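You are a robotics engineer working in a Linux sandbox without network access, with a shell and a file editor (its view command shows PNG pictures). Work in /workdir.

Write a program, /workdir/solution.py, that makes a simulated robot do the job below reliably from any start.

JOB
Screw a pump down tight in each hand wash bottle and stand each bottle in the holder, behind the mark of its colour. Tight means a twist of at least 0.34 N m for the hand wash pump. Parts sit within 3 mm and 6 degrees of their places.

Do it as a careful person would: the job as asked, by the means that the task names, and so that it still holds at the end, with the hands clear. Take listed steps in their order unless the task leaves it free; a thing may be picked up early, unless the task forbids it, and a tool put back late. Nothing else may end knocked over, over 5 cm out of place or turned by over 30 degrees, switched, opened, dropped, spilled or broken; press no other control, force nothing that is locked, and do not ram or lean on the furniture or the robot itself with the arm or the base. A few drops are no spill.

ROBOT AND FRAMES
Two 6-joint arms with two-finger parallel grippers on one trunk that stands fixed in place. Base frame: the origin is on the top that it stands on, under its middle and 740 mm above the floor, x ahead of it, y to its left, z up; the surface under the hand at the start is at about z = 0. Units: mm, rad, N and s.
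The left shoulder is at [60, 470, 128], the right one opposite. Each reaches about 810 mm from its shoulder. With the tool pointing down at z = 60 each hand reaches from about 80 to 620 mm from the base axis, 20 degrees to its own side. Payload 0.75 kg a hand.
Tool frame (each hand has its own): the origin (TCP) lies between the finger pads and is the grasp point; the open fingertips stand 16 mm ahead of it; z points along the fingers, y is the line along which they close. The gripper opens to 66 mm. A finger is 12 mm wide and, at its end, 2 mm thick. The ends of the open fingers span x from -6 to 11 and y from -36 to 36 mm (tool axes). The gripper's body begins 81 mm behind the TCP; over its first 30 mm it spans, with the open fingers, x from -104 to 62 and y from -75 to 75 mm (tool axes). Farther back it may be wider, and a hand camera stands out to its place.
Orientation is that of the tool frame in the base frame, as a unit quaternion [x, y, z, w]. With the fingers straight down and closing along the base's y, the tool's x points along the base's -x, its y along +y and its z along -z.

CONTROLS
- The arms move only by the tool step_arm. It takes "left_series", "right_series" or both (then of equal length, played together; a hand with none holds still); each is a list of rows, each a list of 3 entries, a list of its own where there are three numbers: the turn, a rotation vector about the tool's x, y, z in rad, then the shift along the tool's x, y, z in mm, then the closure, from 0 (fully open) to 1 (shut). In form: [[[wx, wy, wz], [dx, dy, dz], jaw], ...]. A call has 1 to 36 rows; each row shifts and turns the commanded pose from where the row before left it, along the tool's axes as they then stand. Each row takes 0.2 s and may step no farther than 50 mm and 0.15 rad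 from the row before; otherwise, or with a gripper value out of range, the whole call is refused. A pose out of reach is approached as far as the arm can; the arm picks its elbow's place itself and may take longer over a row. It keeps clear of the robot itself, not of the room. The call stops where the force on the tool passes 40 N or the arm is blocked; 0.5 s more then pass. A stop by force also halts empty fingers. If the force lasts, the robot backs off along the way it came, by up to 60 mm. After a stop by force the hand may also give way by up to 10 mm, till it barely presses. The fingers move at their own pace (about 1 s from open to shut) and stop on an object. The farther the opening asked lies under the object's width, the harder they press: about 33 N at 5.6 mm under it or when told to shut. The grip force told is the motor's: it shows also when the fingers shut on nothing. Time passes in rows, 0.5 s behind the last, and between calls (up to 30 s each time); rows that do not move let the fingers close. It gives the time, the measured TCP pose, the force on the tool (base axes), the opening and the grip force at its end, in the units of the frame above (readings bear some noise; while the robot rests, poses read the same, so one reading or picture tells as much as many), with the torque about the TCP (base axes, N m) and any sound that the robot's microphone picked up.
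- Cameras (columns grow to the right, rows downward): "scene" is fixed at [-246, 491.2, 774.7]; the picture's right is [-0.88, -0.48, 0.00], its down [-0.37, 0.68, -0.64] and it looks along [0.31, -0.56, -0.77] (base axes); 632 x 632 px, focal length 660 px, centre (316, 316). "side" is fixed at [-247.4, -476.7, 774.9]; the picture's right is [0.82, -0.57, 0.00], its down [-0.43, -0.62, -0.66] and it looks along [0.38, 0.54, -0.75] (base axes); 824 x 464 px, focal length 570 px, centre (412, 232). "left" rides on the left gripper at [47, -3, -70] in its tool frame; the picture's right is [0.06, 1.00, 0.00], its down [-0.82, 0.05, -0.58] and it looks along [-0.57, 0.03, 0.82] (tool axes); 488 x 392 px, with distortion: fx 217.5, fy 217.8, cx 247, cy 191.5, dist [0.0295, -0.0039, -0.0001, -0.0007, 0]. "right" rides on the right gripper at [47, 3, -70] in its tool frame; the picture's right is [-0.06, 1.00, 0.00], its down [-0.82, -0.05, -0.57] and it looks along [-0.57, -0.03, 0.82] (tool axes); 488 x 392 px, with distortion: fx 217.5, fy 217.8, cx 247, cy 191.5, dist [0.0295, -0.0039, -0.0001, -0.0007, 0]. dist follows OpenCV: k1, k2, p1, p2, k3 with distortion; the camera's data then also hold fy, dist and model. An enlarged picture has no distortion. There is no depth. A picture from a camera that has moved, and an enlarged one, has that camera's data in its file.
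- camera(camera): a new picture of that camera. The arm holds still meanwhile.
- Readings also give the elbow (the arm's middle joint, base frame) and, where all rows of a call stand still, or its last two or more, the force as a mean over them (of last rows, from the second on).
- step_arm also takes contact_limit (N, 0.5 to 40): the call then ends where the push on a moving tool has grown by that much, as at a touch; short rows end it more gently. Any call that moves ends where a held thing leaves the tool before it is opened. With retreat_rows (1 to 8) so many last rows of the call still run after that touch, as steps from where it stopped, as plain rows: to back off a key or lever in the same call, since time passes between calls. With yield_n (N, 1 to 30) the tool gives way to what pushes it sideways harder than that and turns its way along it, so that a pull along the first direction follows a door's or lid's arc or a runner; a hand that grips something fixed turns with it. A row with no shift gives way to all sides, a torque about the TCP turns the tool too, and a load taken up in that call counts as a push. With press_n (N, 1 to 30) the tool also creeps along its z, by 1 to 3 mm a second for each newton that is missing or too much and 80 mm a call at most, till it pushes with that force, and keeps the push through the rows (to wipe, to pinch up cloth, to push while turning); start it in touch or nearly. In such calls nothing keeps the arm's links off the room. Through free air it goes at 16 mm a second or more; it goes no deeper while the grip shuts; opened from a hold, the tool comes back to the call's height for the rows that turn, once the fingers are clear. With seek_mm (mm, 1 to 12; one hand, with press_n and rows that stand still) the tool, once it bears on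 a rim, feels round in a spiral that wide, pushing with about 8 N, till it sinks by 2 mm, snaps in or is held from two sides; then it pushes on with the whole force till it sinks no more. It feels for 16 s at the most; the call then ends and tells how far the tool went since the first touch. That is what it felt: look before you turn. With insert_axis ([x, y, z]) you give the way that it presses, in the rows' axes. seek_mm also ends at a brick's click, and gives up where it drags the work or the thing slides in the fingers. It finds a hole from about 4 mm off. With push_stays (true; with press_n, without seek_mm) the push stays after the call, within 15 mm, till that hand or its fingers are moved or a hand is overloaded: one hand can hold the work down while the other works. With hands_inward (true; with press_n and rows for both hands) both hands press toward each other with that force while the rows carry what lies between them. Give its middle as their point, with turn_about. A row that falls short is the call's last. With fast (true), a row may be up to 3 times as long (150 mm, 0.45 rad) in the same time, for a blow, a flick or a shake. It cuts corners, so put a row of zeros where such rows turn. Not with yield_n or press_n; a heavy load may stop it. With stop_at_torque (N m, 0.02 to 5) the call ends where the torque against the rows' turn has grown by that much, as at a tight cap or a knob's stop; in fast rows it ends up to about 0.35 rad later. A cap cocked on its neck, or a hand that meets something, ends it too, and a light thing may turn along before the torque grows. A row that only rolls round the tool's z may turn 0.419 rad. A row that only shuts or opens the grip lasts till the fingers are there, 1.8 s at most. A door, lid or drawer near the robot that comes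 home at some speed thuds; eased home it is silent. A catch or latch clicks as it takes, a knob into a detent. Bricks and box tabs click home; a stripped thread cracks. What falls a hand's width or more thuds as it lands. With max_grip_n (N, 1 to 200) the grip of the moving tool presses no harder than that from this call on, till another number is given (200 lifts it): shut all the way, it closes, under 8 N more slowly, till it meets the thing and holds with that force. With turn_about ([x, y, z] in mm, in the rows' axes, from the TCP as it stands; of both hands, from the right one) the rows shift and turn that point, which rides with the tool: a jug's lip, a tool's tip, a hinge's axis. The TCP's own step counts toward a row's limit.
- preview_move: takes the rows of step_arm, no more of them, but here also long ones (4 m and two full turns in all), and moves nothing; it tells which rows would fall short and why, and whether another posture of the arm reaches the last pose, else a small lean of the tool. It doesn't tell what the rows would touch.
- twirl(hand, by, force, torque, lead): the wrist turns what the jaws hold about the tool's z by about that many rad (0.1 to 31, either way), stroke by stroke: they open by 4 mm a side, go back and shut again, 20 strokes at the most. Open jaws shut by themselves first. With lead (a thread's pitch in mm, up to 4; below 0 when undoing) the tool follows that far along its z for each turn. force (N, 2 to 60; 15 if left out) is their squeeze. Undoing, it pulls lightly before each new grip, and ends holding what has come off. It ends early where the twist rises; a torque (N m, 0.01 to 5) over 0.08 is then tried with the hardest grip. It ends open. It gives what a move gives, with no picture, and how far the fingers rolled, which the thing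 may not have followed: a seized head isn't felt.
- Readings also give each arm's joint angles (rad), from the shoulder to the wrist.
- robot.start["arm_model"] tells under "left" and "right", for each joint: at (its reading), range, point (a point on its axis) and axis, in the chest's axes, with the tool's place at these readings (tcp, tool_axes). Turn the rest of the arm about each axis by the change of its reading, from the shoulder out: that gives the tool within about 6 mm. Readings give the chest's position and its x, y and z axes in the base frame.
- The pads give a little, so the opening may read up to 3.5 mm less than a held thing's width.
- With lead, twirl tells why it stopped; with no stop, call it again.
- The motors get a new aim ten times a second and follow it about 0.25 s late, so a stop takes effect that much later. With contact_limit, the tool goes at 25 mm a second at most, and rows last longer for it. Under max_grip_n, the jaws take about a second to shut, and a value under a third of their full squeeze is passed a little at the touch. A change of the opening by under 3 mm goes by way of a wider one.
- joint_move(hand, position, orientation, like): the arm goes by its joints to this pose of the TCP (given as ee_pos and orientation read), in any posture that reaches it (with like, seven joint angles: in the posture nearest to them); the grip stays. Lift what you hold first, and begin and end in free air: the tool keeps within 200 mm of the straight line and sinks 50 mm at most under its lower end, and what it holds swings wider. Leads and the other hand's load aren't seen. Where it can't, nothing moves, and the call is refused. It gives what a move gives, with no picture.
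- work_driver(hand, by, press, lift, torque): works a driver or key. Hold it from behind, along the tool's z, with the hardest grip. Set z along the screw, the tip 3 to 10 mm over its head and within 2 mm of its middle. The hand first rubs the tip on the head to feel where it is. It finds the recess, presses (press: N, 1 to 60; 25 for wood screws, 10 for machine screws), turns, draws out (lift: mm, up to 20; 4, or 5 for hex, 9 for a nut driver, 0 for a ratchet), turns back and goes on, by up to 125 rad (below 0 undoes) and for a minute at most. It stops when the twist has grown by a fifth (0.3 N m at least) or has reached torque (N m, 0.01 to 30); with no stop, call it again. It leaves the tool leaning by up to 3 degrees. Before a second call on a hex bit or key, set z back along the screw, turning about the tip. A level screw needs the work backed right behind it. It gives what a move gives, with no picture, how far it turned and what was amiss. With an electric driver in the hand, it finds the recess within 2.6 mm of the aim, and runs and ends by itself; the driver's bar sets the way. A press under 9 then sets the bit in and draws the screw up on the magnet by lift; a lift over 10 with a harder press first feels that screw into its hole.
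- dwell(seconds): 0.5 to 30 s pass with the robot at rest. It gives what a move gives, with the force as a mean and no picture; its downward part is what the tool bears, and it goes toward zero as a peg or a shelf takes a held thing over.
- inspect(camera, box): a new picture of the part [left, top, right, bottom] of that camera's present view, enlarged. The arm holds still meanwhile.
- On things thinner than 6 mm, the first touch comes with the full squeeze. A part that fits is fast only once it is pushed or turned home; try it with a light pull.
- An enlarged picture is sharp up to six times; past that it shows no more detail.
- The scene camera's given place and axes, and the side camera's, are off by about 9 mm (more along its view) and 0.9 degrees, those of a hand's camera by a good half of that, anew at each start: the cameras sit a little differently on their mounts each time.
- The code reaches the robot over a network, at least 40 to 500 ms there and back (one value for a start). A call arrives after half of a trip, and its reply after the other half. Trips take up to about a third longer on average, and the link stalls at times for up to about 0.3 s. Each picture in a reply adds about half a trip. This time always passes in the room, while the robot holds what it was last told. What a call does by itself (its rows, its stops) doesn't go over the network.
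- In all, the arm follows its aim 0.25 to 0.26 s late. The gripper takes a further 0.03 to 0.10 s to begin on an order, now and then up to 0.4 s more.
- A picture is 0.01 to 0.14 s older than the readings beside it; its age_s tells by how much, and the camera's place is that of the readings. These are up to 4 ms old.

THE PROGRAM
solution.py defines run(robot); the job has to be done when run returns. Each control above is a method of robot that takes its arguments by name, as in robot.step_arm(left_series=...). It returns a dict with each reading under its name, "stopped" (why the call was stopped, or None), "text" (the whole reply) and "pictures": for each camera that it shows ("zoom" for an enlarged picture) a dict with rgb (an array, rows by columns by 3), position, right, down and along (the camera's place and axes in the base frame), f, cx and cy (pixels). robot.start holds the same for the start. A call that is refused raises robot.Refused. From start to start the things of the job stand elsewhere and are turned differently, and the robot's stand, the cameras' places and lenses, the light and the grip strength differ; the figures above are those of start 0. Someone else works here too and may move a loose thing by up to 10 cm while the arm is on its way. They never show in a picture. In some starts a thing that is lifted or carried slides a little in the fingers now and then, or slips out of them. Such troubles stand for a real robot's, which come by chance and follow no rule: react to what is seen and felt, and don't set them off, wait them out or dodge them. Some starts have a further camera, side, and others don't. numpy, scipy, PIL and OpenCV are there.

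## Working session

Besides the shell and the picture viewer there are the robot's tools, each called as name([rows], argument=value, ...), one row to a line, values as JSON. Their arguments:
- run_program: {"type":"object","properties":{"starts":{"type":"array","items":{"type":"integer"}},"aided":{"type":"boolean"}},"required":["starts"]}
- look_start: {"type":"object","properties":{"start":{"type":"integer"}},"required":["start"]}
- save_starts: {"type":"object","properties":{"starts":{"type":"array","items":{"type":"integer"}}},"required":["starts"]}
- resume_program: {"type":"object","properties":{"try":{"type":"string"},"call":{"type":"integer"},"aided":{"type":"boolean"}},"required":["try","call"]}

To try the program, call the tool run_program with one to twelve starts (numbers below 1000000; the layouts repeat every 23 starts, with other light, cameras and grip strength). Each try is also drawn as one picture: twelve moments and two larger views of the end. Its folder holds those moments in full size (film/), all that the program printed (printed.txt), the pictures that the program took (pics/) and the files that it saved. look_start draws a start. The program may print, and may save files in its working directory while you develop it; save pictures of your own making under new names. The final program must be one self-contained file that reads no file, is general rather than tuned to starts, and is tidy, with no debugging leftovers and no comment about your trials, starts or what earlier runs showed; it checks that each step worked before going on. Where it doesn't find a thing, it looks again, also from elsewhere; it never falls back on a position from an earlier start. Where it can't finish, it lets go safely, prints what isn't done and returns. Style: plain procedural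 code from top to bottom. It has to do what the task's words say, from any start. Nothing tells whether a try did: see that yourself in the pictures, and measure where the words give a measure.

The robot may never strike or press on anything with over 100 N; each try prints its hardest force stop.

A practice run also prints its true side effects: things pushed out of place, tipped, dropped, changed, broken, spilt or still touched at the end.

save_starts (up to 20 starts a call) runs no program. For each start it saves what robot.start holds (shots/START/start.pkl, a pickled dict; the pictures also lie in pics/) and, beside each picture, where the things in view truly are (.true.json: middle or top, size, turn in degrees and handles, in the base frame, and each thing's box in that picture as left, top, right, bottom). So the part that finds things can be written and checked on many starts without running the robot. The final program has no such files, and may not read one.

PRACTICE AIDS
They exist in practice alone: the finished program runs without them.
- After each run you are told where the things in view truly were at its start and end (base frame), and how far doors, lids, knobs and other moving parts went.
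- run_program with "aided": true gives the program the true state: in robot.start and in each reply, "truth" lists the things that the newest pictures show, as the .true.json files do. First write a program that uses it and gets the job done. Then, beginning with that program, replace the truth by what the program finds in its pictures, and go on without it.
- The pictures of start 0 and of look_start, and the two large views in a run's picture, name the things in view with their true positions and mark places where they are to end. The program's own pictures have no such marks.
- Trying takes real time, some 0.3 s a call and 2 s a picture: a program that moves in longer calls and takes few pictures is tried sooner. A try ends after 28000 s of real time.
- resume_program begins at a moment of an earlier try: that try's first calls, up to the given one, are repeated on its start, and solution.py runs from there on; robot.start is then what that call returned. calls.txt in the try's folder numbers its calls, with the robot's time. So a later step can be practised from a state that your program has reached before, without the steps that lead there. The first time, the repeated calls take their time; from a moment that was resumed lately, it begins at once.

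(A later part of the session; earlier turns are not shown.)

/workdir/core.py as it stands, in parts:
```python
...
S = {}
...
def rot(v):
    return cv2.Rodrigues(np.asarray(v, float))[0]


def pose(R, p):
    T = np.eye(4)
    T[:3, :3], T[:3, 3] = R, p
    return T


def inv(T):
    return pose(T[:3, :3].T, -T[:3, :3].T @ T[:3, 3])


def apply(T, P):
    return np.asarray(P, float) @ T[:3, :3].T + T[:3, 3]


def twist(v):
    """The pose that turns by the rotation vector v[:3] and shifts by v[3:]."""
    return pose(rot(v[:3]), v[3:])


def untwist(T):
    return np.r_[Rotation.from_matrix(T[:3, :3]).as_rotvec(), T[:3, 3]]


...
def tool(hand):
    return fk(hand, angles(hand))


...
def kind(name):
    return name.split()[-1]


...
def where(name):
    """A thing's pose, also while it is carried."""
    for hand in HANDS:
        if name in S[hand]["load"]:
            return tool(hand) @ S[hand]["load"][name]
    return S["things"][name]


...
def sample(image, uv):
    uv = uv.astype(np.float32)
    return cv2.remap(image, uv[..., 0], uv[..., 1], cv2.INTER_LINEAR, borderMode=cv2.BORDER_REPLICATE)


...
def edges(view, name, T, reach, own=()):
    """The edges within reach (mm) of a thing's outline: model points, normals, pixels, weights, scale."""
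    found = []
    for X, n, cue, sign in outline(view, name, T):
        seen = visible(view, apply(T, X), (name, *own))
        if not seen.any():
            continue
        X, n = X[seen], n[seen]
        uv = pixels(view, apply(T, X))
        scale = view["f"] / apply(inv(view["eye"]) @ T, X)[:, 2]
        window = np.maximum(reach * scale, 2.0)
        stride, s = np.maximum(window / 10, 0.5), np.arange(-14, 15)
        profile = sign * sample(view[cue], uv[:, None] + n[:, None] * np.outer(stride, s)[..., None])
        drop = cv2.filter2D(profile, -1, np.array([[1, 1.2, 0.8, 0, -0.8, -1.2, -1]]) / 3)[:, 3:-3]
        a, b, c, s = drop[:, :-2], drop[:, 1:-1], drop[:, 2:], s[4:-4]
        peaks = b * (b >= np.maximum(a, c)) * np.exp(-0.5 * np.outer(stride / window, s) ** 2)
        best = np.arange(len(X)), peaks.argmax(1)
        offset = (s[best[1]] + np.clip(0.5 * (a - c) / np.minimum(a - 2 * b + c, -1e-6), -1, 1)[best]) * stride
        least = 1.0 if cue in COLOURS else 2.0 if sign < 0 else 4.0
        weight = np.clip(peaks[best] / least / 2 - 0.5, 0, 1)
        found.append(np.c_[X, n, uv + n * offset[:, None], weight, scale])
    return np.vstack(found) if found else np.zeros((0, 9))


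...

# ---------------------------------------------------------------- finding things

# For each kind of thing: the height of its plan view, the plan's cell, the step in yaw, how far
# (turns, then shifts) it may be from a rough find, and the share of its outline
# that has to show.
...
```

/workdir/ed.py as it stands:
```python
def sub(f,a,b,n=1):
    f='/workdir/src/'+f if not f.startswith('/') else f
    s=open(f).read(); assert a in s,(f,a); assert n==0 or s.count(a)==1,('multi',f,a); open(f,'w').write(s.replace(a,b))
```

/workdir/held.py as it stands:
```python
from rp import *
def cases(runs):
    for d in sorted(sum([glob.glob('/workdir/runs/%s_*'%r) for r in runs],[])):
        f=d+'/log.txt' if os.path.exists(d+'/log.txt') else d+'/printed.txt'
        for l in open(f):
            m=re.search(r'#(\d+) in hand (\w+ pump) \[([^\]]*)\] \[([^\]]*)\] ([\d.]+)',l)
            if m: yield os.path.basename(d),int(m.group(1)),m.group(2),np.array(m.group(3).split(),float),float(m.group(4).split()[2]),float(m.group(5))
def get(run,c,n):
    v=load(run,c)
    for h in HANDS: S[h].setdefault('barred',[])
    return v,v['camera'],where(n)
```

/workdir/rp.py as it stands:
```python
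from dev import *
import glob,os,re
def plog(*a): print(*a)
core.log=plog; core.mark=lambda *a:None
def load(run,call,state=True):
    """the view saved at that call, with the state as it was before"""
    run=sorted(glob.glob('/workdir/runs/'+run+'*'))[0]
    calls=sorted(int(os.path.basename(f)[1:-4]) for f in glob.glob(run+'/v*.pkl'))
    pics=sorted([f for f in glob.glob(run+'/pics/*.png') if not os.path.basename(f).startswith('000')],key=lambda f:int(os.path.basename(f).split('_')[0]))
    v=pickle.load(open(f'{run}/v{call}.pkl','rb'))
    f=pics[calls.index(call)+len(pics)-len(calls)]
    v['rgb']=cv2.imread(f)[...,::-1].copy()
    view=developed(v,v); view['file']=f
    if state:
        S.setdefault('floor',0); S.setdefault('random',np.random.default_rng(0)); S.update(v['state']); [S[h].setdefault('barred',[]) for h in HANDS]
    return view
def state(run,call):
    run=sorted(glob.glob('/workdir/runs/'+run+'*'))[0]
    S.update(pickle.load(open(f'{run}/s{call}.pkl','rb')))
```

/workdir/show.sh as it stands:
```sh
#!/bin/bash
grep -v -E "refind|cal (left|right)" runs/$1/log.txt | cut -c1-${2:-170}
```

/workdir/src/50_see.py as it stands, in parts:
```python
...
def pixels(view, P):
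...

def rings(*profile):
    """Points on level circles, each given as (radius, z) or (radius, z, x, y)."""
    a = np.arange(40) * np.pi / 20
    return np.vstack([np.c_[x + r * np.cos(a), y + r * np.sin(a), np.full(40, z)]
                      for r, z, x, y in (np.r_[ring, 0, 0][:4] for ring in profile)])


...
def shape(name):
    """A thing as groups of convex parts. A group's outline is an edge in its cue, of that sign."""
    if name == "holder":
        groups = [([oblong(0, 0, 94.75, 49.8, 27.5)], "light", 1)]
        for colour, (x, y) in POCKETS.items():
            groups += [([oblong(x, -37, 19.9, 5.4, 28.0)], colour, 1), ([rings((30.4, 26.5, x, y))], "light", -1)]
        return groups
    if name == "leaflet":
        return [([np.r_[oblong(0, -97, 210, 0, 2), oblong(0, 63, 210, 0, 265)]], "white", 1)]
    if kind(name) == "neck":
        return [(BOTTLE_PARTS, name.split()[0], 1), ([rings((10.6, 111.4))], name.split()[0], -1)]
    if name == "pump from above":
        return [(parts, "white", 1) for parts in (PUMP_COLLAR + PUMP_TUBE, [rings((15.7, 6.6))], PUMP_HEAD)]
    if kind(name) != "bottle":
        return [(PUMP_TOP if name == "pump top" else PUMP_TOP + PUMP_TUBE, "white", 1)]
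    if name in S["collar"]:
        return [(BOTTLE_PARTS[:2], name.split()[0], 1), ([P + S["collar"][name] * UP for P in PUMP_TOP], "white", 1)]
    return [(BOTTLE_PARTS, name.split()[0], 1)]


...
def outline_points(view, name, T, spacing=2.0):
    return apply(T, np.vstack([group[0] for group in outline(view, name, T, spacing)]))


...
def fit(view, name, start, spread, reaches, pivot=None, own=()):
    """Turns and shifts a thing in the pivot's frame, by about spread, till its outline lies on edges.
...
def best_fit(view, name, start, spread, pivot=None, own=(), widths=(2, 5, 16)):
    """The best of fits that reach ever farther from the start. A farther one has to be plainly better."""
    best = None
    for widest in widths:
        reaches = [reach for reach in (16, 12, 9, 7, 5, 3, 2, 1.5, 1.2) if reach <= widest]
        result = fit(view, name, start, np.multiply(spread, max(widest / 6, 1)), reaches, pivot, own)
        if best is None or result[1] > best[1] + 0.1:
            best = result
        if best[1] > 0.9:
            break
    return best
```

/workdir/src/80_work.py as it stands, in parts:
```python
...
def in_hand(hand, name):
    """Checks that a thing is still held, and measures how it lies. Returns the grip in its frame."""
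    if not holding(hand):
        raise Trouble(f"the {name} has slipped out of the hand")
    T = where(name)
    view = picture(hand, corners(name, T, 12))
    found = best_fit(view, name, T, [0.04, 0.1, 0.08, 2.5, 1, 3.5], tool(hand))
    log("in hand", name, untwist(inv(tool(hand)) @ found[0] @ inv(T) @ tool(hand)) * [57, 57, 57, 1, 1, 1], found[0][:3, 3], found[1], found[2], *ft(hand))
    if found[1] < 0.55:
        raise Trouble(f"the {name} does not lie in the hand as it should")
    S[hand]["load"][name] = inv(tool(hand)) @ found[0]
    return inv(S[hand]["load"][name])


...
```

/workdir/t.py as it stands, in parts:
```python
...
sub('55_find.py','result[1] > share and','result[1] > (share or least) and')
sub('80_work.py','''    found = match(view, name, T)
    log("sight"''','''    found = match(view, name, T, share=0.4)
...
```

```bash
cd /workdir && cat > b.py <<'E'
from rp import *
O=sorted(pickle.load(open('held0.pkl','rb'))+pickle.load(open('held1.pkl','rb')),key=lambda o:o[:2])
print(np.mean([o[-1] for o in O]))
prev=None
for run,c,d,z,sh,up,G,R,t in O:
    sc=[r[3]*r[4]*(1.08 if i==0 else 1) for i,r in enumerate(R)]
    i=int(np.argmax(sc)); b=R[i]
    pitch=lambda dd: np.degrees(np.arctan2(*(rot(dd[:3]/57)@G[:3,2])[[0,2]]))
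    if run[:3]=='021': continue
    if run!=prev: print(run); prev=run
    print('  %d z%.0f up%.1f old %.1f (%.1f) %.2f| first %.1f %.2f %d | best[%d] %.1f (%.1f) %.2f %d'%(c,z,up,pitch(d),d[1],sh,R[0][2][1],R[0][3],R[0][4],i,pitch(b[2]),b[2][1],b[3],b[4]),'DIFF' if abs(b[2][1]-d[1])>2.5 else '') if (i>0 or abs(b[2][1]-d[1])>2 or R[0][3]<.7) else None
E
python3 b.py
```

```text
0.7262635083265707
022_start0
022_start2
022_start33
022_start4
  99 z197 up1.0 old 122.9 (-0.3) 0.99| first -0.5 0.93 130 | best[7] 121.9 (-1.3) 1.00 131 
022_start5
  239 z151 up1.0 old 118.7 (0.6) 0.97| first 0.3 0.91 113 | best[7] 116.9 (-1.2) 0.97 116 
022_start7
  265 z229 up1.0 old 126.0 (2.3) 0.98| first 2.2 0.77 119 | best[5] 124.5 (0.9) 0.96 123 
025_start11
  84 z27 up-0.0 old -78.7 (-0.4) 0.93| first -0.2 0.52 41 | best[9] -109.0 (-30.5) 0.59 68 DIFF
025_start12
025_start13
025_start14
025_start15
  264 z228 up1.0 old 120.6 (-2.5) 0.69| first -2.9 0.73 131 | best[2] 115.9 (-7.1) 0.78 134 DIFF
  269 z208 up1.0 old 116.3 (-4.2) 0.66| first -3.6 0.71 136 | best[3] 112.8 (-7.8) 0.83 134 DIFF
  271 z231 up1.0 old 115.7 (-0.7) 0.73| first -1.0 0.76 138 | best[3] 111.3 (-5.0) 0.81 143 DIFF
025_start18
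  117 z195 up1.0 old 131.8 (8.8) 0.99| first 2.2 0.92 106 | best[0] 125.2 (2.2) 0.92 106 DIFF
  119 z230 up1.0 old 131.9 (0.1) 0.95| first -0.7 0.84 97 | best[5] 125.7 (-6.1) 0.92 106 DIFF
  121 z232 up1.0 old 132.0 (0.1) 0.98| first -0.7 0.84 96 | best[6] 126.2 (-5.6) 0.96 104 DIFF
  126 z208 up1.0 old 130.3 (-1.7) 0.97| first -1.4 0.78 98 | best[5] 122.4 (-9.5) 0.92 121 DIFF
  128 z229 up1.0 old 130.2 (-0.1) 0.93| first -1.8 0.79 105 | best[5] 121.8 (-8.4) 0.92 122 DIFF
  130 z230 up1.0 old 130.0 (-0.1) 0.93| first -1.7 0.81 107 | best[5] 121.6 (-8.5) 0.92 122 DIFF
  134 z199 up1.0 old 129.5 (-0.5) 0.96| first -1.6 0.83 103 | best[5] 122.1 (-7.8) 0.95 121 DIFF
  136 z151 up1.0 old 130.1 (0.6) 0.81| first 2.4 0.43 96 | best[9] 108.8 (-20.5) 0.94 147 DIFF
  143 z127 up1.0 old 90.4 (-39.6) 0.96| first -0.9 0.52 109 | best[11] 79.8 (-50.0) 0.79 154 DIFF
  185 z23 up-0.0 old -80.6 (-1.4) 0.93| first 0.1 0.57 31 | best[1] -80.6 (-1.4) 0.93 33 
  187 z22 up-0.0 old -80.9 (-0.3) 0.84| first -0.3 0.84 32 | best[2] -82.3 (-1.7) 0.82 39 
  251 z227 up1.0 old 127.1 (8.2) 0.97| first 2.4 0.87 119 | best[0] 121.2 (2.4) 0.87 119 DIFF
  258 z208 up1.0 old 126.7 (-0.4) 0.98| first -1.5 0.81 104 | best[5] 117.9 (-9.1) 0.94 127 DIFF
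  260 z230 up1.0 old 126.0 (-0.7) 0.97| first -2.8 0.78 106 | best[5] 117.6 (-9.0) 0.91 126 DIFF
  262 z229 up1.0 old 126.0 (-0.0) 0.93| first -2.1 0.77 106 | best[5] 117.6 (-8.4) 0.88 125 DIFF
  266 z197 up1.0 old 124.8 (-1.1) 0.95| first -2.4 0.79 105 | best[5] 118.8 (-7.2) 0.76 122 DIFF
  268 z147 up1.0 old 118.1 (-6.7) 0.93| first 0.3 0.58 104 | best[7] 104.7 (-20.0) 0.75 143 DIFF
  273 z120 up1.0 old 119.1 (1.0) 0.72| first -0.9 0.59 104 | best[2] 101.7 (-16.3) 0.69 119 DIFF
  275 z116 up1.0 old 117.8 (-1.4) 0.80| first -0.4 0.69 109 | best[5] 101.9 (-17.1) 0.69 121 DIFF
025_start19
025_start20
  308 z233 up1.0 old 122.5 (-0.5) 1.00| first 0.7 0.39 112 | best[2] 122.4 (-0.5) 0.98 132 
025_start22
025_start4
  101 z199 up1.0 old 122.7 (-0.3) 0.98| first -0.5 0.92 125 | best[5] 122.1 (-1.0) 0.99 128 
  103 z151 up1.0 old 123.0 (0.2) 1.00| first -0.0 0.93 106 | best[7] 121.9 (-0.8) 1.00 110 
  110 z117 up1.0 old 123.2 (0.2) 1.00| first -0.0 0.93 107 | best[5] 122.4 (-0.5) 0.99 110 
  197 z25 up-0.0 old -91.2 (-1.0) 0.89| first -0.0 0.48 55 | best[3] -93.0 (-2.7) 0.94 54 
  276 z115 up1.0 old 129.9 (7.1) 0.98| first -0.9 0.89 104 | best[0] 121.8 (-0.9) 0.89 104 DIFF
025_start6
  75 z23 up-0.0 old -78.8 (0.4) 0.95| first 0.9 0.21 39 | best[1] -78.8 (0.4) 0.95 43 
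  78 z19 up-0.0 old -76.5 (2.3) 0.80| first 2.3 0.80 38 | best[11] -120.1 (-41.1) 0.58 68 DIFF
025_start9
```

```bash
cd /workdir && python3 - <<'E'
from ed import sub
sub('80_work.py','''    found = best_fit(view, name, T, [0.04, 0.1, 0.08, 2.5, 1, 3.5], tool(hand))
''','''    found = held_fit(view, name, T, tool(hand))
''')
sub('50_see.py','''

# ---------------------------------------------------------------- finding things
''' if False else '''        if best[1] > 0.9:
            break
    return best
''','''        if best[1] > 0.9:
            break
    return best


def held_fit(view, name, T, grip):
    """Fits a thing that was at T in the fingers of a tool at grip. It may have slid or swung between them."""
    model = "pump from above" if kind(name) == "pump" and T[2, 2] > 0.9 else name
    hinge = pose(grip[:3, :3], T[:3, 3]) if model != name else grip
    spread, fits = np.array([0.04, 0.1, 0.08, 2.5, 1, 3.5]), []
    swings = [(side * swing, 5) for swing in (0.08, 0.16, 0.3, 0.5, 0.7) for side in (-1, 1)]
    for swing, widest in [(0, 2), (0, 5), (0, 12), *swings]:
        start = hinge @ twist([0, swing, 0, 0, 0, 0]) @ inv(hinge) @ T
        reaches = [reach for reach in REACHES if reach <= widest]
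        fits.append(fit(view, model, start, spread * max(widest / 6, 1), reaches, grip, [name]))
    return max(fits, key=lambda found: (found[1] - 0.4) * found[2] * (1.15 if found is fits[0] else 1))
''')
sub('50_see.py','''        reaches = [reach for reach in (16, 12, 9, 7, 5, 3, 2, 1.5, 1.2) if reach <= widest]
        result''','''        reaches = [reach for reach in REACHES if reach <= widest]
        result''')
sub('50_see.py','''def rings(*profile):''','''# How far from an outline edges are sought, round by round.
REACHES = (16, 12, 9, 7, 5, 3, 2, 1.5, 1.2)


def rings(*profile):''')
E
./build.sh x_dev.py; cat > b.py <<'E'
from held import *
run=sys.argv[1]; ims=[]
for c in sys.argv[2:]:
    v=load(run,int(c)); h=v['camera']; n=list(S[h]['load'])[0]; T=where(n); tl=tool(h)
    r=held_fit(v,n,T,tl); print(c,untwist(inv(tl)@r[0]@inv(T)@tl)*[57,57,57,1,1,1],r[1:3])
    k=640/v['rgb'].shape[1]; im=cv2.resize(v['rgb'][...,::-1].copy(),None,fx=k,fy=k,interpolation=cv2.INTER_CUBIC)
    m='pump from above' if kind(n)=='pump' and T[2,2]>.9 else n
    for u in pixels(v,outline_points(v,m,r[0],2)): cv2.circle(im,tuple((np.clip((u+.5)*k-.5,-1e4,1e4)*16).astype(int).tolist()),14,(0,0,255),-1,cv2.LINE_AA,4)
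    o=np.zeros((560,640,3),np.uint8); s=min(1,560/im.shape[0]); im=cv2.resize(im,None,fx=s,fy=s); o[:im.shape[0],:im.shape[1]]=im[:560,:640]
    cv2.putText(o,'#'+c+' '+v['camera'],(5,18),0,.6,(0,255,255)); ims.append(o)
while len(ims)%3: ims.append(ims[0]*0)
cv2.imwrite('v/p.png',np.vstack([np.hstack(ims[i:i+3]) for i in range(0,len(ims),3)]))
E
./show.sh 025_start15 | awk '/#2[5-9][0-9] /' | grep -v roll; python3 b.py 025_start15 $(grep "in hand" runs/025_start15/log.txt | awk '{print substr($2,2)}' | awk '$1>250 && $1<300' | head -6)
```

```text
 518.5 #250 sight left second pump ([ 44.91 309.55  15.06] [ 2.24 -1.42 -0.78] 0.99 137)
 522.0 #253 sight left second pump ([ 45.07 309.87  14.93] [ 0.16  0.31 -0.12] 1.00 127)
 529.2 #258 at grip [-0.01 -0.   -0.   -0.45  0.27  1.54]
 531.4 #260 gripped [-0.01 -0.   -0.   -0.01 -0.09  1.38] F [1.49 2.09 0.63] M [-0.01  0.08 -0.01] w 29.70 33.00
 534.2 #262 in hand second pump [ 1.03 -0.13 -0.91 -0.16 -0.4   0.  ] [ 28.7  301.01  44.07] 0.98 88 F [ 0.4  0.2 -3.3] M [-0.04  0.02  0.01] w 29.70 32.80
 542.6 #264 in hand second pump [ 1.25 -2.47 -0.9  -0.37  0.46  2.22] [110.38 266.85 228.22] 0.69 96 F [ 1.9 -1.5  0.4] M [-0.11 -0.03  0.01] w 29.70 33.10
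 542.6 #265 neck [ 0.38 -2.1  -0.58] 0.80 104
 546.9 #268    STOP stopped in row 7 (left hand): the force on the tool changed by as much as was asked; the commanded pose now lies on the row's line, as far along as th
 546.9 #268    TEXT ["stopped in row 7 (left hand): the force on the tool changed by as much as was asked; the commanded pose now lies on the row's line, as far along as 
 549.0 #269 in hand second pump [ 2.07 -4.25 -0.    0.54 -0.13 -0.19] [108.75 264.05 208.13] 0.66 104 F [-1.8 -1.   0. ] M [-0.24 -0.05  0.02] w 29.70 32.90
 551.9 #271 in hand second pump [-0.72 -0.68 -0.35  0.16  0.09 -0.57] [109.07 266.55 230.74] 0.73 104 F [ 0.4  0.5 -1.6] M [ 0.06 -0.11 -0.02] w 29.70 32.40
 554.4 #273 in hand second pump [ 0.3  -3.34  0.32 -0.04 -0.03 -0.6 ] [112.83 267.91 229.49] 0.82 109 F [-0.4 -1.   0.9] M [ 0.1  -0.05  0.02] w 29.70 32.70
 554.4 #274 neck [-1.16  0.53 -0.23] 0.89 116
 562.4 #279 in hand second pump [ 0.35 -0.81  0.05  0.   -0.04  0.02] [108.64 266.19 198.13] 0.86 112 F [0.6 1.2 0.9] M [-0.03  0.09  0.03] w 29.70 32.40
 566.3 #281 in hand second pump [ 0.66 -0.45 -0.22  0.15 -0.13 -0.18] [110.12 264.06 149.75] 0.86 87 F [2.2 0.  1.9] M [ 0.04  0.07 -0.02] w 29.70 32.60
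 574.1 #286 in hand second pump [ 1.02 -0.31  0.63 -0.15 -0.06 -0.14] [110.29 263.02 116.12] 0.89 86 F [ 0.6 -0.6  1.5] M [ 0.03  0.06 -0.02] w 29.70 32.70
 586.4 #292 sight left purple bottle ([111.37 263.47  -0.43] [ 1.3   0.81 -0.43] 0.94 169)
 586.4 #292 collar [110.81 263.4  112.01] [-0.01 -0.    1.  ] 1.00 80
 590.2 #293 at grip [ 0.    0.    0.   -0.09  0.28 -0.25]
 592.2 #295 gripped [ 0.    0.    0.   -0.39  0.48  0.29] F [-0.68  0.02  3.38] M [-0.15  0.01  0.02] w 29.90 32.40
262 [ 1.03 -0.13 -0.91 -0.16 -0.4   0.  ] (np.float64(0.98289126036366), 88)
264 [-1.92 -7.12 -1.23 -0.36  0.3   0.26] (np.float64(0.7820973835858619), 134)
269 [ 1.25 -7.81  0.19  0.81 -0.26 -1.98] (np.float64(0.8256307793471127), 134)
271 [-0.88 -9.15 -0.34  0.83 -0.28 -3.55] (np.float64(0.8261088477462948), 138)
273 [-0.3  -1.8   0.1   0.09 -0.2  -1.23] (np.float64(0.8448570265067417), 142)
279 [ 0.45 -0.65  0.09  0.13 -0.06 -0.58] (np.float64(0.8275528845221863), 144)
```

View /workdir/v/p.png

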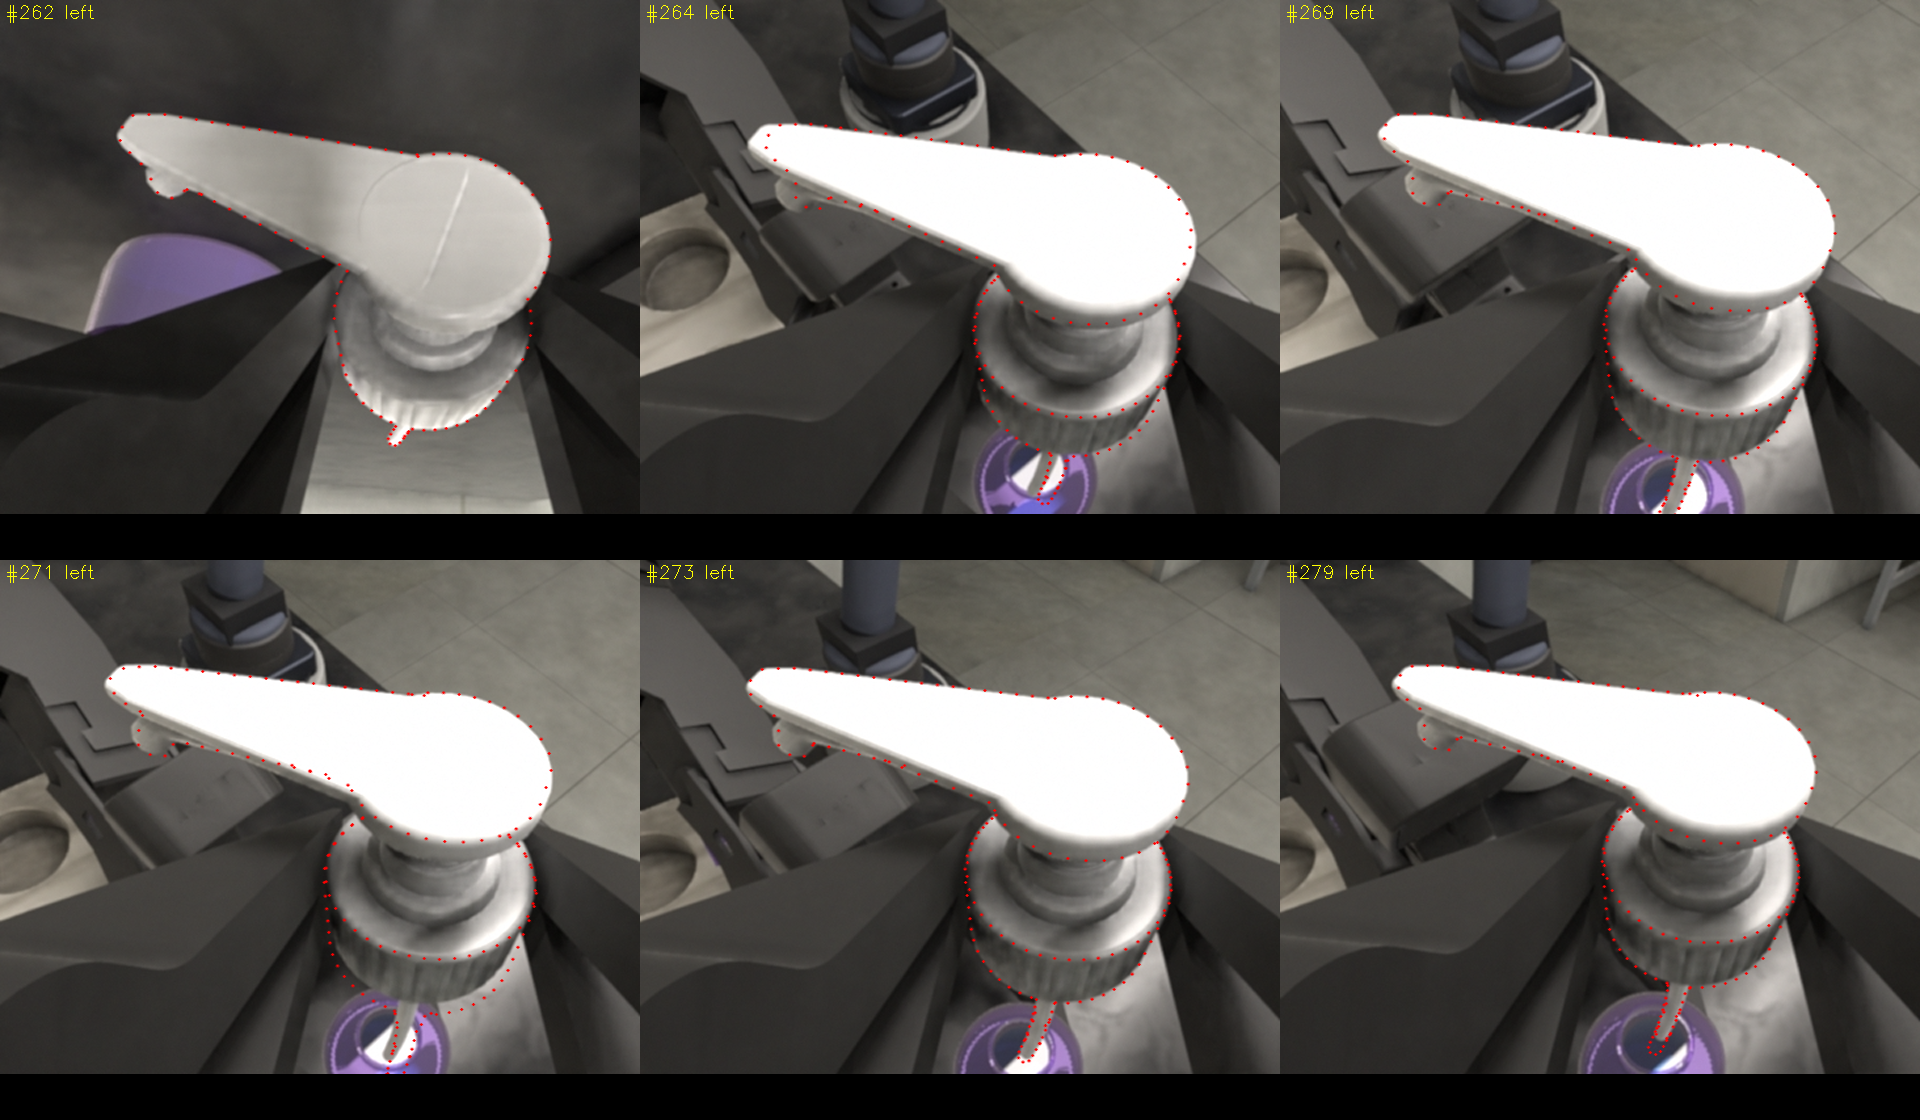

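```bash
cd /workdir && cat > a.py <<'E'
from held import *
import inspect
src=inspect.getsource(core.edges)
src=src.replace("profile = sign * sample(","profile = (sign or 1) * sample(").replace("        a, b, c, s = drop[","        if not sign: drop=np.maximum(drop,-K[0]*drop)\n        a, b, c, s = drop[")
core.K=[0.0]; exec(src,core.__dict__)
_shape=core.shape
def shp(name):
    g=_shape(name)
    if name=='pump from above': g[0]=(g[0][0],'white',0)
    return g
core.shape=shp
C=[c for c in cases(['022','025'])]
out=[]; rnd=np.random.default_rng(0); ref=None
for i,(run,c,n,d,z,sh) in enumerate(C):
    if int(run.split('start')[1])%2!=int(sys.argv[1]): continue
    v,h,T=get(run,c,n); tl=tool(h)
    if T[2,2]<.5:
        ref=inv(tl)@held_fit(v,n,T,tl)[0]; k=0; continue
    k+=1
    if k>3: continue
    res=[]
    for K in (0,.3,.6,1):
        core.K[0]=K
        r=held_fit(v,n,tl@ref,tl); res.append(np.r_[untwist(inv(tl)@r[0]@inv(tl@ref)@tl)[:2]*57,np.linalg.norm(apply(r[0],[4,0,-99.5])-apply(tl@ref,[4,0,-99.5])),r[1]])
    out.append((run,c,np.array(res)))
pickle.dump(out,open('held%s.pkl'%sys.argv[1],'wb'))
E
export OPENBLAS_NUM_THREADS=1; (timeout 560 python3 a.py 0 & timeout 560 python3 a.py 1; wait); python3 - <<'E'
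import pickle,numpy as np
np.set_printoptions(precision=1,suppress=True,linewidth=200)
O=sorted(pickle.load(open('held0.pkl','rb'))+pickle.load(open('held1.pkl','rb')),key=lambda o:o[:2])
A=np.array([o[2] for o in O]); print(len(A))
print('median',np.median(A,0).round(2)); print('p80 tip',np.percentile(A[:,:,2],80,axis=0))
for o in O:
    if o[2][:,2].max()>4: print(o[0],o[1],'roll',o[2][:,0],'pitch',o[2][:,1],'tip',o[2][:,2],'share',(o[2][:,3]*100).round())
E
```

```text
108
median [[ 0.5 -0.7  2.1  0.9]
 [ 0.5 -0.7  2.1  1. ]
 [ 0.6 -0.7  2.1  1. ]
 [ 0.6 -0.7  2.1  1. ]]
p80 tip [3.7 3.7 3.6 3.6]
022_start33 157 roll [0.3 0.3 0.3 0.3] pitch [-2.4 -2.4 -2.4 -2.1] tip [4.1 4.1 4.1 3.4] share [90. 90. 90. 92.]
022_start33 409 roll [3.3 3.3 3.2 3.3] pitch [2.8 2.8 3.2 3.1] tip [4.  4.  4.4 4.2] share [96. 96. 95. 96.]
025_start14 313 roll [2.7 2.7 2.7 2.6] pitch [-4.6 -4.7 -4.7 -4.5] tip [8.2 8.3 8.2 7.9] share [97. 97. 97. 97.]
025_start14 318 roll [2.6 2.6 2.6 2.6] pitch [-4.5 -4.5 -4.5 -4.5] tip [7.9 7.9 7.9 8. ] share [98. 98. 98. 98.]
025_start14 320 roll [2.3 2.3 2.3 2.2] pitch [-4.9 -4.9 -4.9 -4.9] tip [8.7 8.7 8.7 8.6] share [97. 97. 97. 98.]
025_start15 123 roll [0.9 1.  1.  0.9] pitch [-2.  -2.4 -2.4 -2.5] tip [3.7 4.6 4.6 4.7] share [91. 95. 95. 95.]
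025_start15 125 roll [0.7 0.8 0.8 0.9] pitch [-2.4 -2.5 -2.7 -3.1] tip [4.2 4.5 4.9 5.8] share [94. 94. 94. 94.]
025_start15 264 roll [-1.9  2.6  2.6  3.2] pitch [-7.1 -8.2 -8.2 -9.5] tip [13.3 14.9 14.9 17.7] share [78. 90. 92. 91.]
025_start15 269 roll [2.  1.8 2.1 1.8] pitch [-10.3  -9.8 -10.5  -9.9] tip [18.6 17.4 18.7 17.6] share [83. 92. 93. 94.]
025_start15 271 roll [1.1 3.3 1.6 2.2] pitch [-15.8 -11.   -9.4  -9.6] tip [29.8 19.7 16.8 17.1] share [83. 90. 91. 93.]
025_start18 119 roll [1.5 1.5 1.5 1. ] pitch [2.8 2.8 2.9 2.9] tip [4.6 4.6 4.7 4.9] share [93. 93. 92. 94.]
025_start18 251 roll [2.5 1.6 1.4 1.3] pitch [2.4 3.4 1.6 1.6] tip [4.8 5.8 2.6 2.5] share [87. 92. 84. 85.]
025_start19 333 roll [0.5 0.5 0.5 0.8] pitch [-2.9 -2.9 -2.9 -2.4] tip [5.1 5.1 5.1 4.2] share [93. 93. 93. 94.]
025_start20 126 roll [1.1 1.1 1.1 1.1] pitch [2.8 2.8 2.8 2.7] tip [4.3 4.3 4.3 4. ] share [92. 92. 92. 93.]
025_start20 128 roll [0.5 0.5 0.5 0.5] pitch [2.8 2.8 2.8 2.8] tip [4.3 4.3 4.3 4.3] share [93. 93. 93. 93.]
025_start22 129 roll [1.1 1.1 1.1 1.1] pitch [-2.2 -2.2 -2.2 -2.2] tip [4.  4.  4.1 3.9] share [96. 96. 97. 98.]
025_start22 131 roll [0.7 0.7 0.7 0.6] pitch [-2.5 -2.5 -2.5 -2.5] tip [4.3 4.3 4.2 4.2] share [96. 96. 96. 94.]
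025_start6 144 roll [0.3 0.3 0.3 0.2] pitch [-2.5 -2.5 -2.6 -2.3] tip [4.3 4.3 4.5 3.9] share [90. 91. 92. 93.]
```

```bash
cd /workdir && grep -E "MOVED|Trouble" runs/02[125]_*/log.txt | cut -c1-190 | grep -v -E "start18|start15"; echo; for d in runs/02[125]_*; do grep -E "sight|refind|cal " $d/log.txt | python3 -c "
import sys,re,numpy as np
for l in sys.stdin:
    if 'leaflet' in l or 'scene' in l or 'side' in l: continue
    m=re.findall(r'\[([^\]]*)\]',l)
    if m:
        x=np.array(m[-1].split(),float)
        if np.hypot(*x[:2])>22 and not (' cal ' in l and float(l.split()[0])<40): print('$d'[5:],l.strip()[:150])
"; done | awk '{c[$1]++} c[$1]<=6'
```

```text
025_start11 58.8 #21 cal right 0 1.00 [34.09 -6.2  -3.99] 1.82
025_start11 189.8 #64    refind left blue bottle ([36.38  7.66 -0.04] 0.95 155)
025_start11 189.8 #64    refind left purple bottle ([38.55  9.59 -0.07] 0.92 148)
025_start11 189.8 #64    refind left first pump ([39.11  9.89  0.14] 0.91 229)
025_start11 189.8 #64    refind left second pump ([34.81  2.87  0.18] 0.74 222)
025_start13 169.5 #57    refind left blue bottle ([20.95 23.57 -0.06] 0.86 154)
025_start13 169.5 #57    refind left purple bottle ([20.76 33.02  0.  ] 0.74 151)
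025_start13 169.5 #58    refind right first pump ([21.9  20.55  0.01] 0.86 242)
025_start13 169.5 #58    refind right second pump ([22.31 46.36  0.35] 0.75 253)
025_start14 76.0 #21 cal right 0 1.00 [23.45  5.63 16.96] 0.78
025_start15 62.8 #19 cal right 0 1.00 [21.56 18.48 10.24] 2.09
025_start15 171.1 #57    refind left blue bottle ([-6.51 24.49 -0.1 ] 0.94 113)
025_start18 61.4 #18 cal right 0 0.99 [-14.6  -35.8  -26.11] 0.73
025_start19 181.1 #61    refind left purple bottle ([17.51 19.32 -0.02] 0.83 147)
025_start19 181.1 #61    refind left second pump ([14.4  25.32  0.38] 0.92 246)
025_start22 54.7 #18 cal right 0 1.00 [ -1.71 -26.38 -10.6 ] 1.16
025_start4 63.5 #18 cal right 0 0.88 [-6.93 28.93 13.13] 1.00
025_start6 58.3 #19 cal right 0 1.00 [-20.17 -21.8   -7.93] 1.08
025_start6 259.0 #105 sight right blue bottle ([ 257.46 -237.71   -0.06] [-26.15   0.2   -0.06] 0.54 83)
025_start6 259.0 #106    refind right blue bottle ([-30.36   1.95  -0.38] 0.89 90)
025_start9 66.9 #20 cal right 0 1.00 [-24.85   3.72  -1.06] 1.98
025_start9 184.5 #61    refind left first pump ([ -7.86 -22.52   0.07] 0.96 226)grep: runs/021_start10/log.txt: No such file or directory
grep: runs/021_start8/log.txt: No such file or directory
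grep: runs/022_start0/log.txt: No such file or directory
grep: runs/022_start2/log.txt: No such file or directory
grep: runs/022_start33/log.txt: No such file or directory
grep: runs/022_start4/log.txt: No such file or directory
grep: runs/022_start5/log.txt: No such file or directory
grep: runs/022_start7/log.txt: No such file or directory
```

```bash
cd /workdir && grep -E "MOVED|Trouble" runs/02[12]_*/printed.txt | cut -c1-190; ls runs | tr '\n' ' '
```

```text
runs/021_start10/printed.txt:Trouble: the second pump does not go into the blue bottle
runs/021_start10/printed.txt:    raise Trouble(f"the {pump} does not go into the {bottle}")
runs/021_start10/printed.txt:<run_path>.Trouble: the second pump does not go into the blue bottle
runs/021_start10/printed.txt:Trouble: the right arm was stopped while it held the second pump
runs/021_start10/printed.txt:    raise Trouble(f"the {hand} arm was stopped while it held the {name}")
runs/021_start10/printed.txt:<run_path>.Trouble: the right arm was stopped while it held the second pump
runs/021_start10/printed.txt:Trouble: the second pump does not go into the blue bottle
runs/021_start10/printed.txt:    raise Trouble(f"the {pump} does not go into the {bottle}")
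runs/021_start10/printed.txt:<run_path>.Trouble: the second pump does not go into the blue bottle
runs/021_start8/printed.txt:Trouble: the second pump does not go into the blue bottle
runs/021_start8/printed.txt:    raise Trouble(f"the {pump} does not go into the {bottle}")
runs/021_start8/printed.txt:<run_path>.Trouble: the second pump does not go into the blue bottle
runs/021_start8/printed.txt: 549.4 #270 MOVED second pump [ 306.18 -381.12   15.82]
runs/021_start8/printed.txt: 751.2 #385 MOVED second pump [ 204.93 -315.07   15.82]
runs/022_start2/printed.txt:Trouble: the right arm does not get to where it is sent
runs/022_start2/printed.txt:    raise Trouble(f"the {hand} arm does not get to where it is sent")
runs/022_start2/printed.txt:<run_path>.Trouble: the right arm does not get to where it is sent
runs/022_start33/printed.txt:Trouble: there is no place to work on the purple bottle
runs/022_start33/printed.txt:    raise Trouble(f"there is no place to work on the {bottle}")
runs/022_start33/printed.txt:<run_path>.Trouble: there is no place to work on the purple bottle
runs/022_start4/printed.txt:Trouble: the left arm does not get to where it is sent
runs/022_start4/printed.txt:    raise Trouble(f"the {hand} arm does not get to where it is sent")
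runs/022_start4/printed.txt:<run_path>.Trouble: the left arm does not get to where it is sent
runs/022_start4/printed.txt:Trouble: the left arm does not get to where it is sent
runs/022_start4/printed.txt:    raise Trouble(f"the {hand} arm does not get to where it is sent")
runs/022_start4/printed.txt:<run_path>.Trouble: the left arm does not get to where it is sent
runs/022_start4/printed.txt:Trouble: the left arm does not get to where it is sent
runs/022_start4/printed.txt:    raise Trouble(f"the {hand} arm does not get to where it is sent")
runs/022_start4/printed.txt:<run_path>.Trouble: the left arm does not get to where it is sent
runs/022_start4/printed.txt:Trouble: the left arm does not get to where it is sent
runs/022_start4/printed.txt:    raise Trouble(f"the {hand} arm does not get to where it is sent")
runs/022_start4/printed.txt:<run_path>.Trouble: the left arm does not get to where it is sent
runs/022_start4/printed.txt:Trouble: the left arm does not get to where it is sent
runs/022_start4/printed.txt:    raise Trouble(f"the {hand} arm does not get to where it is sent")
runs/022_start4/printed.txt:<run_path>.Trouble: the left arm does not get to where it is sent
runs/022_start4/printed.txt:Trouble: the left arm does not get to where it is sent
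runs/022_start4/printed.txt:    raise Trouble(f"the {hand} arm does not get to where it is sent")
runs/022_start4/printed.txt:<run_path>.Trouble: the left arm does not get to where it is sent
runs/022_start4/printed.txt:Trouble: the left arm does not get to where it is sent
runs/022_start4/printed.txt:    raise Trouble(f"the {hand} arm does not get to where it is sent")
runs/022_start4/printed.txt:<run_path>.Trouble: the left arm does not get to where it is sent
runs/022_start4/printed.txt:Trouble: the left arm does not get to where it is sent
runs/022_start4/printed.txt:    raise Trouble(f"the {hand} arm does not get to where it is sent")
runs/022_start4/printed.txt:<run_path>.Trouble: the left arm does not get to where it is sent
runs/022_start5/printed.txt:Trouble: the left arm does not get to where it is sent
runs/022_start5/printed.txt:    raise Trouble(f"the {hand} arm does not get to where it is sent")
runs/022_start5/printed.txt:<run_path>.Trouble: the left arm does not get to where it is sent
runs/022_start5/printed.txt:Trouble: the purple bottle is not where it was
runs/022_start5/printed.txt:    raise Trouble(f"the {name} is not where it was")
runs/022_start5/printed.txt:<run_path>.Trouble: the purple bottle is not where it was
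002_start1 004_start3 005_start3 006_start3 007_start3 008_start10 008_start3 009_start1 009_start10 009_start17 009_start8 010_start17 011_start3 011_start7 011_start8 012_start10 012_start8 013_start8 014_start8 015_start8 016_start8 017_start8 018_start8 019_start10 019_start8 020_start10 020_start8 021_start10 021_start8 022_start0 022_start2 022_start33 022_start4 022_start5 022_start7 023_start4 024_start10 024_start4 024_start8 025_start11 025_start12 025_start13 025_start14 025_start15 025_start18 025_start19 025_start20 025_start22 025_start4 025_start6 025_start9 026_start6 027_start6 
```

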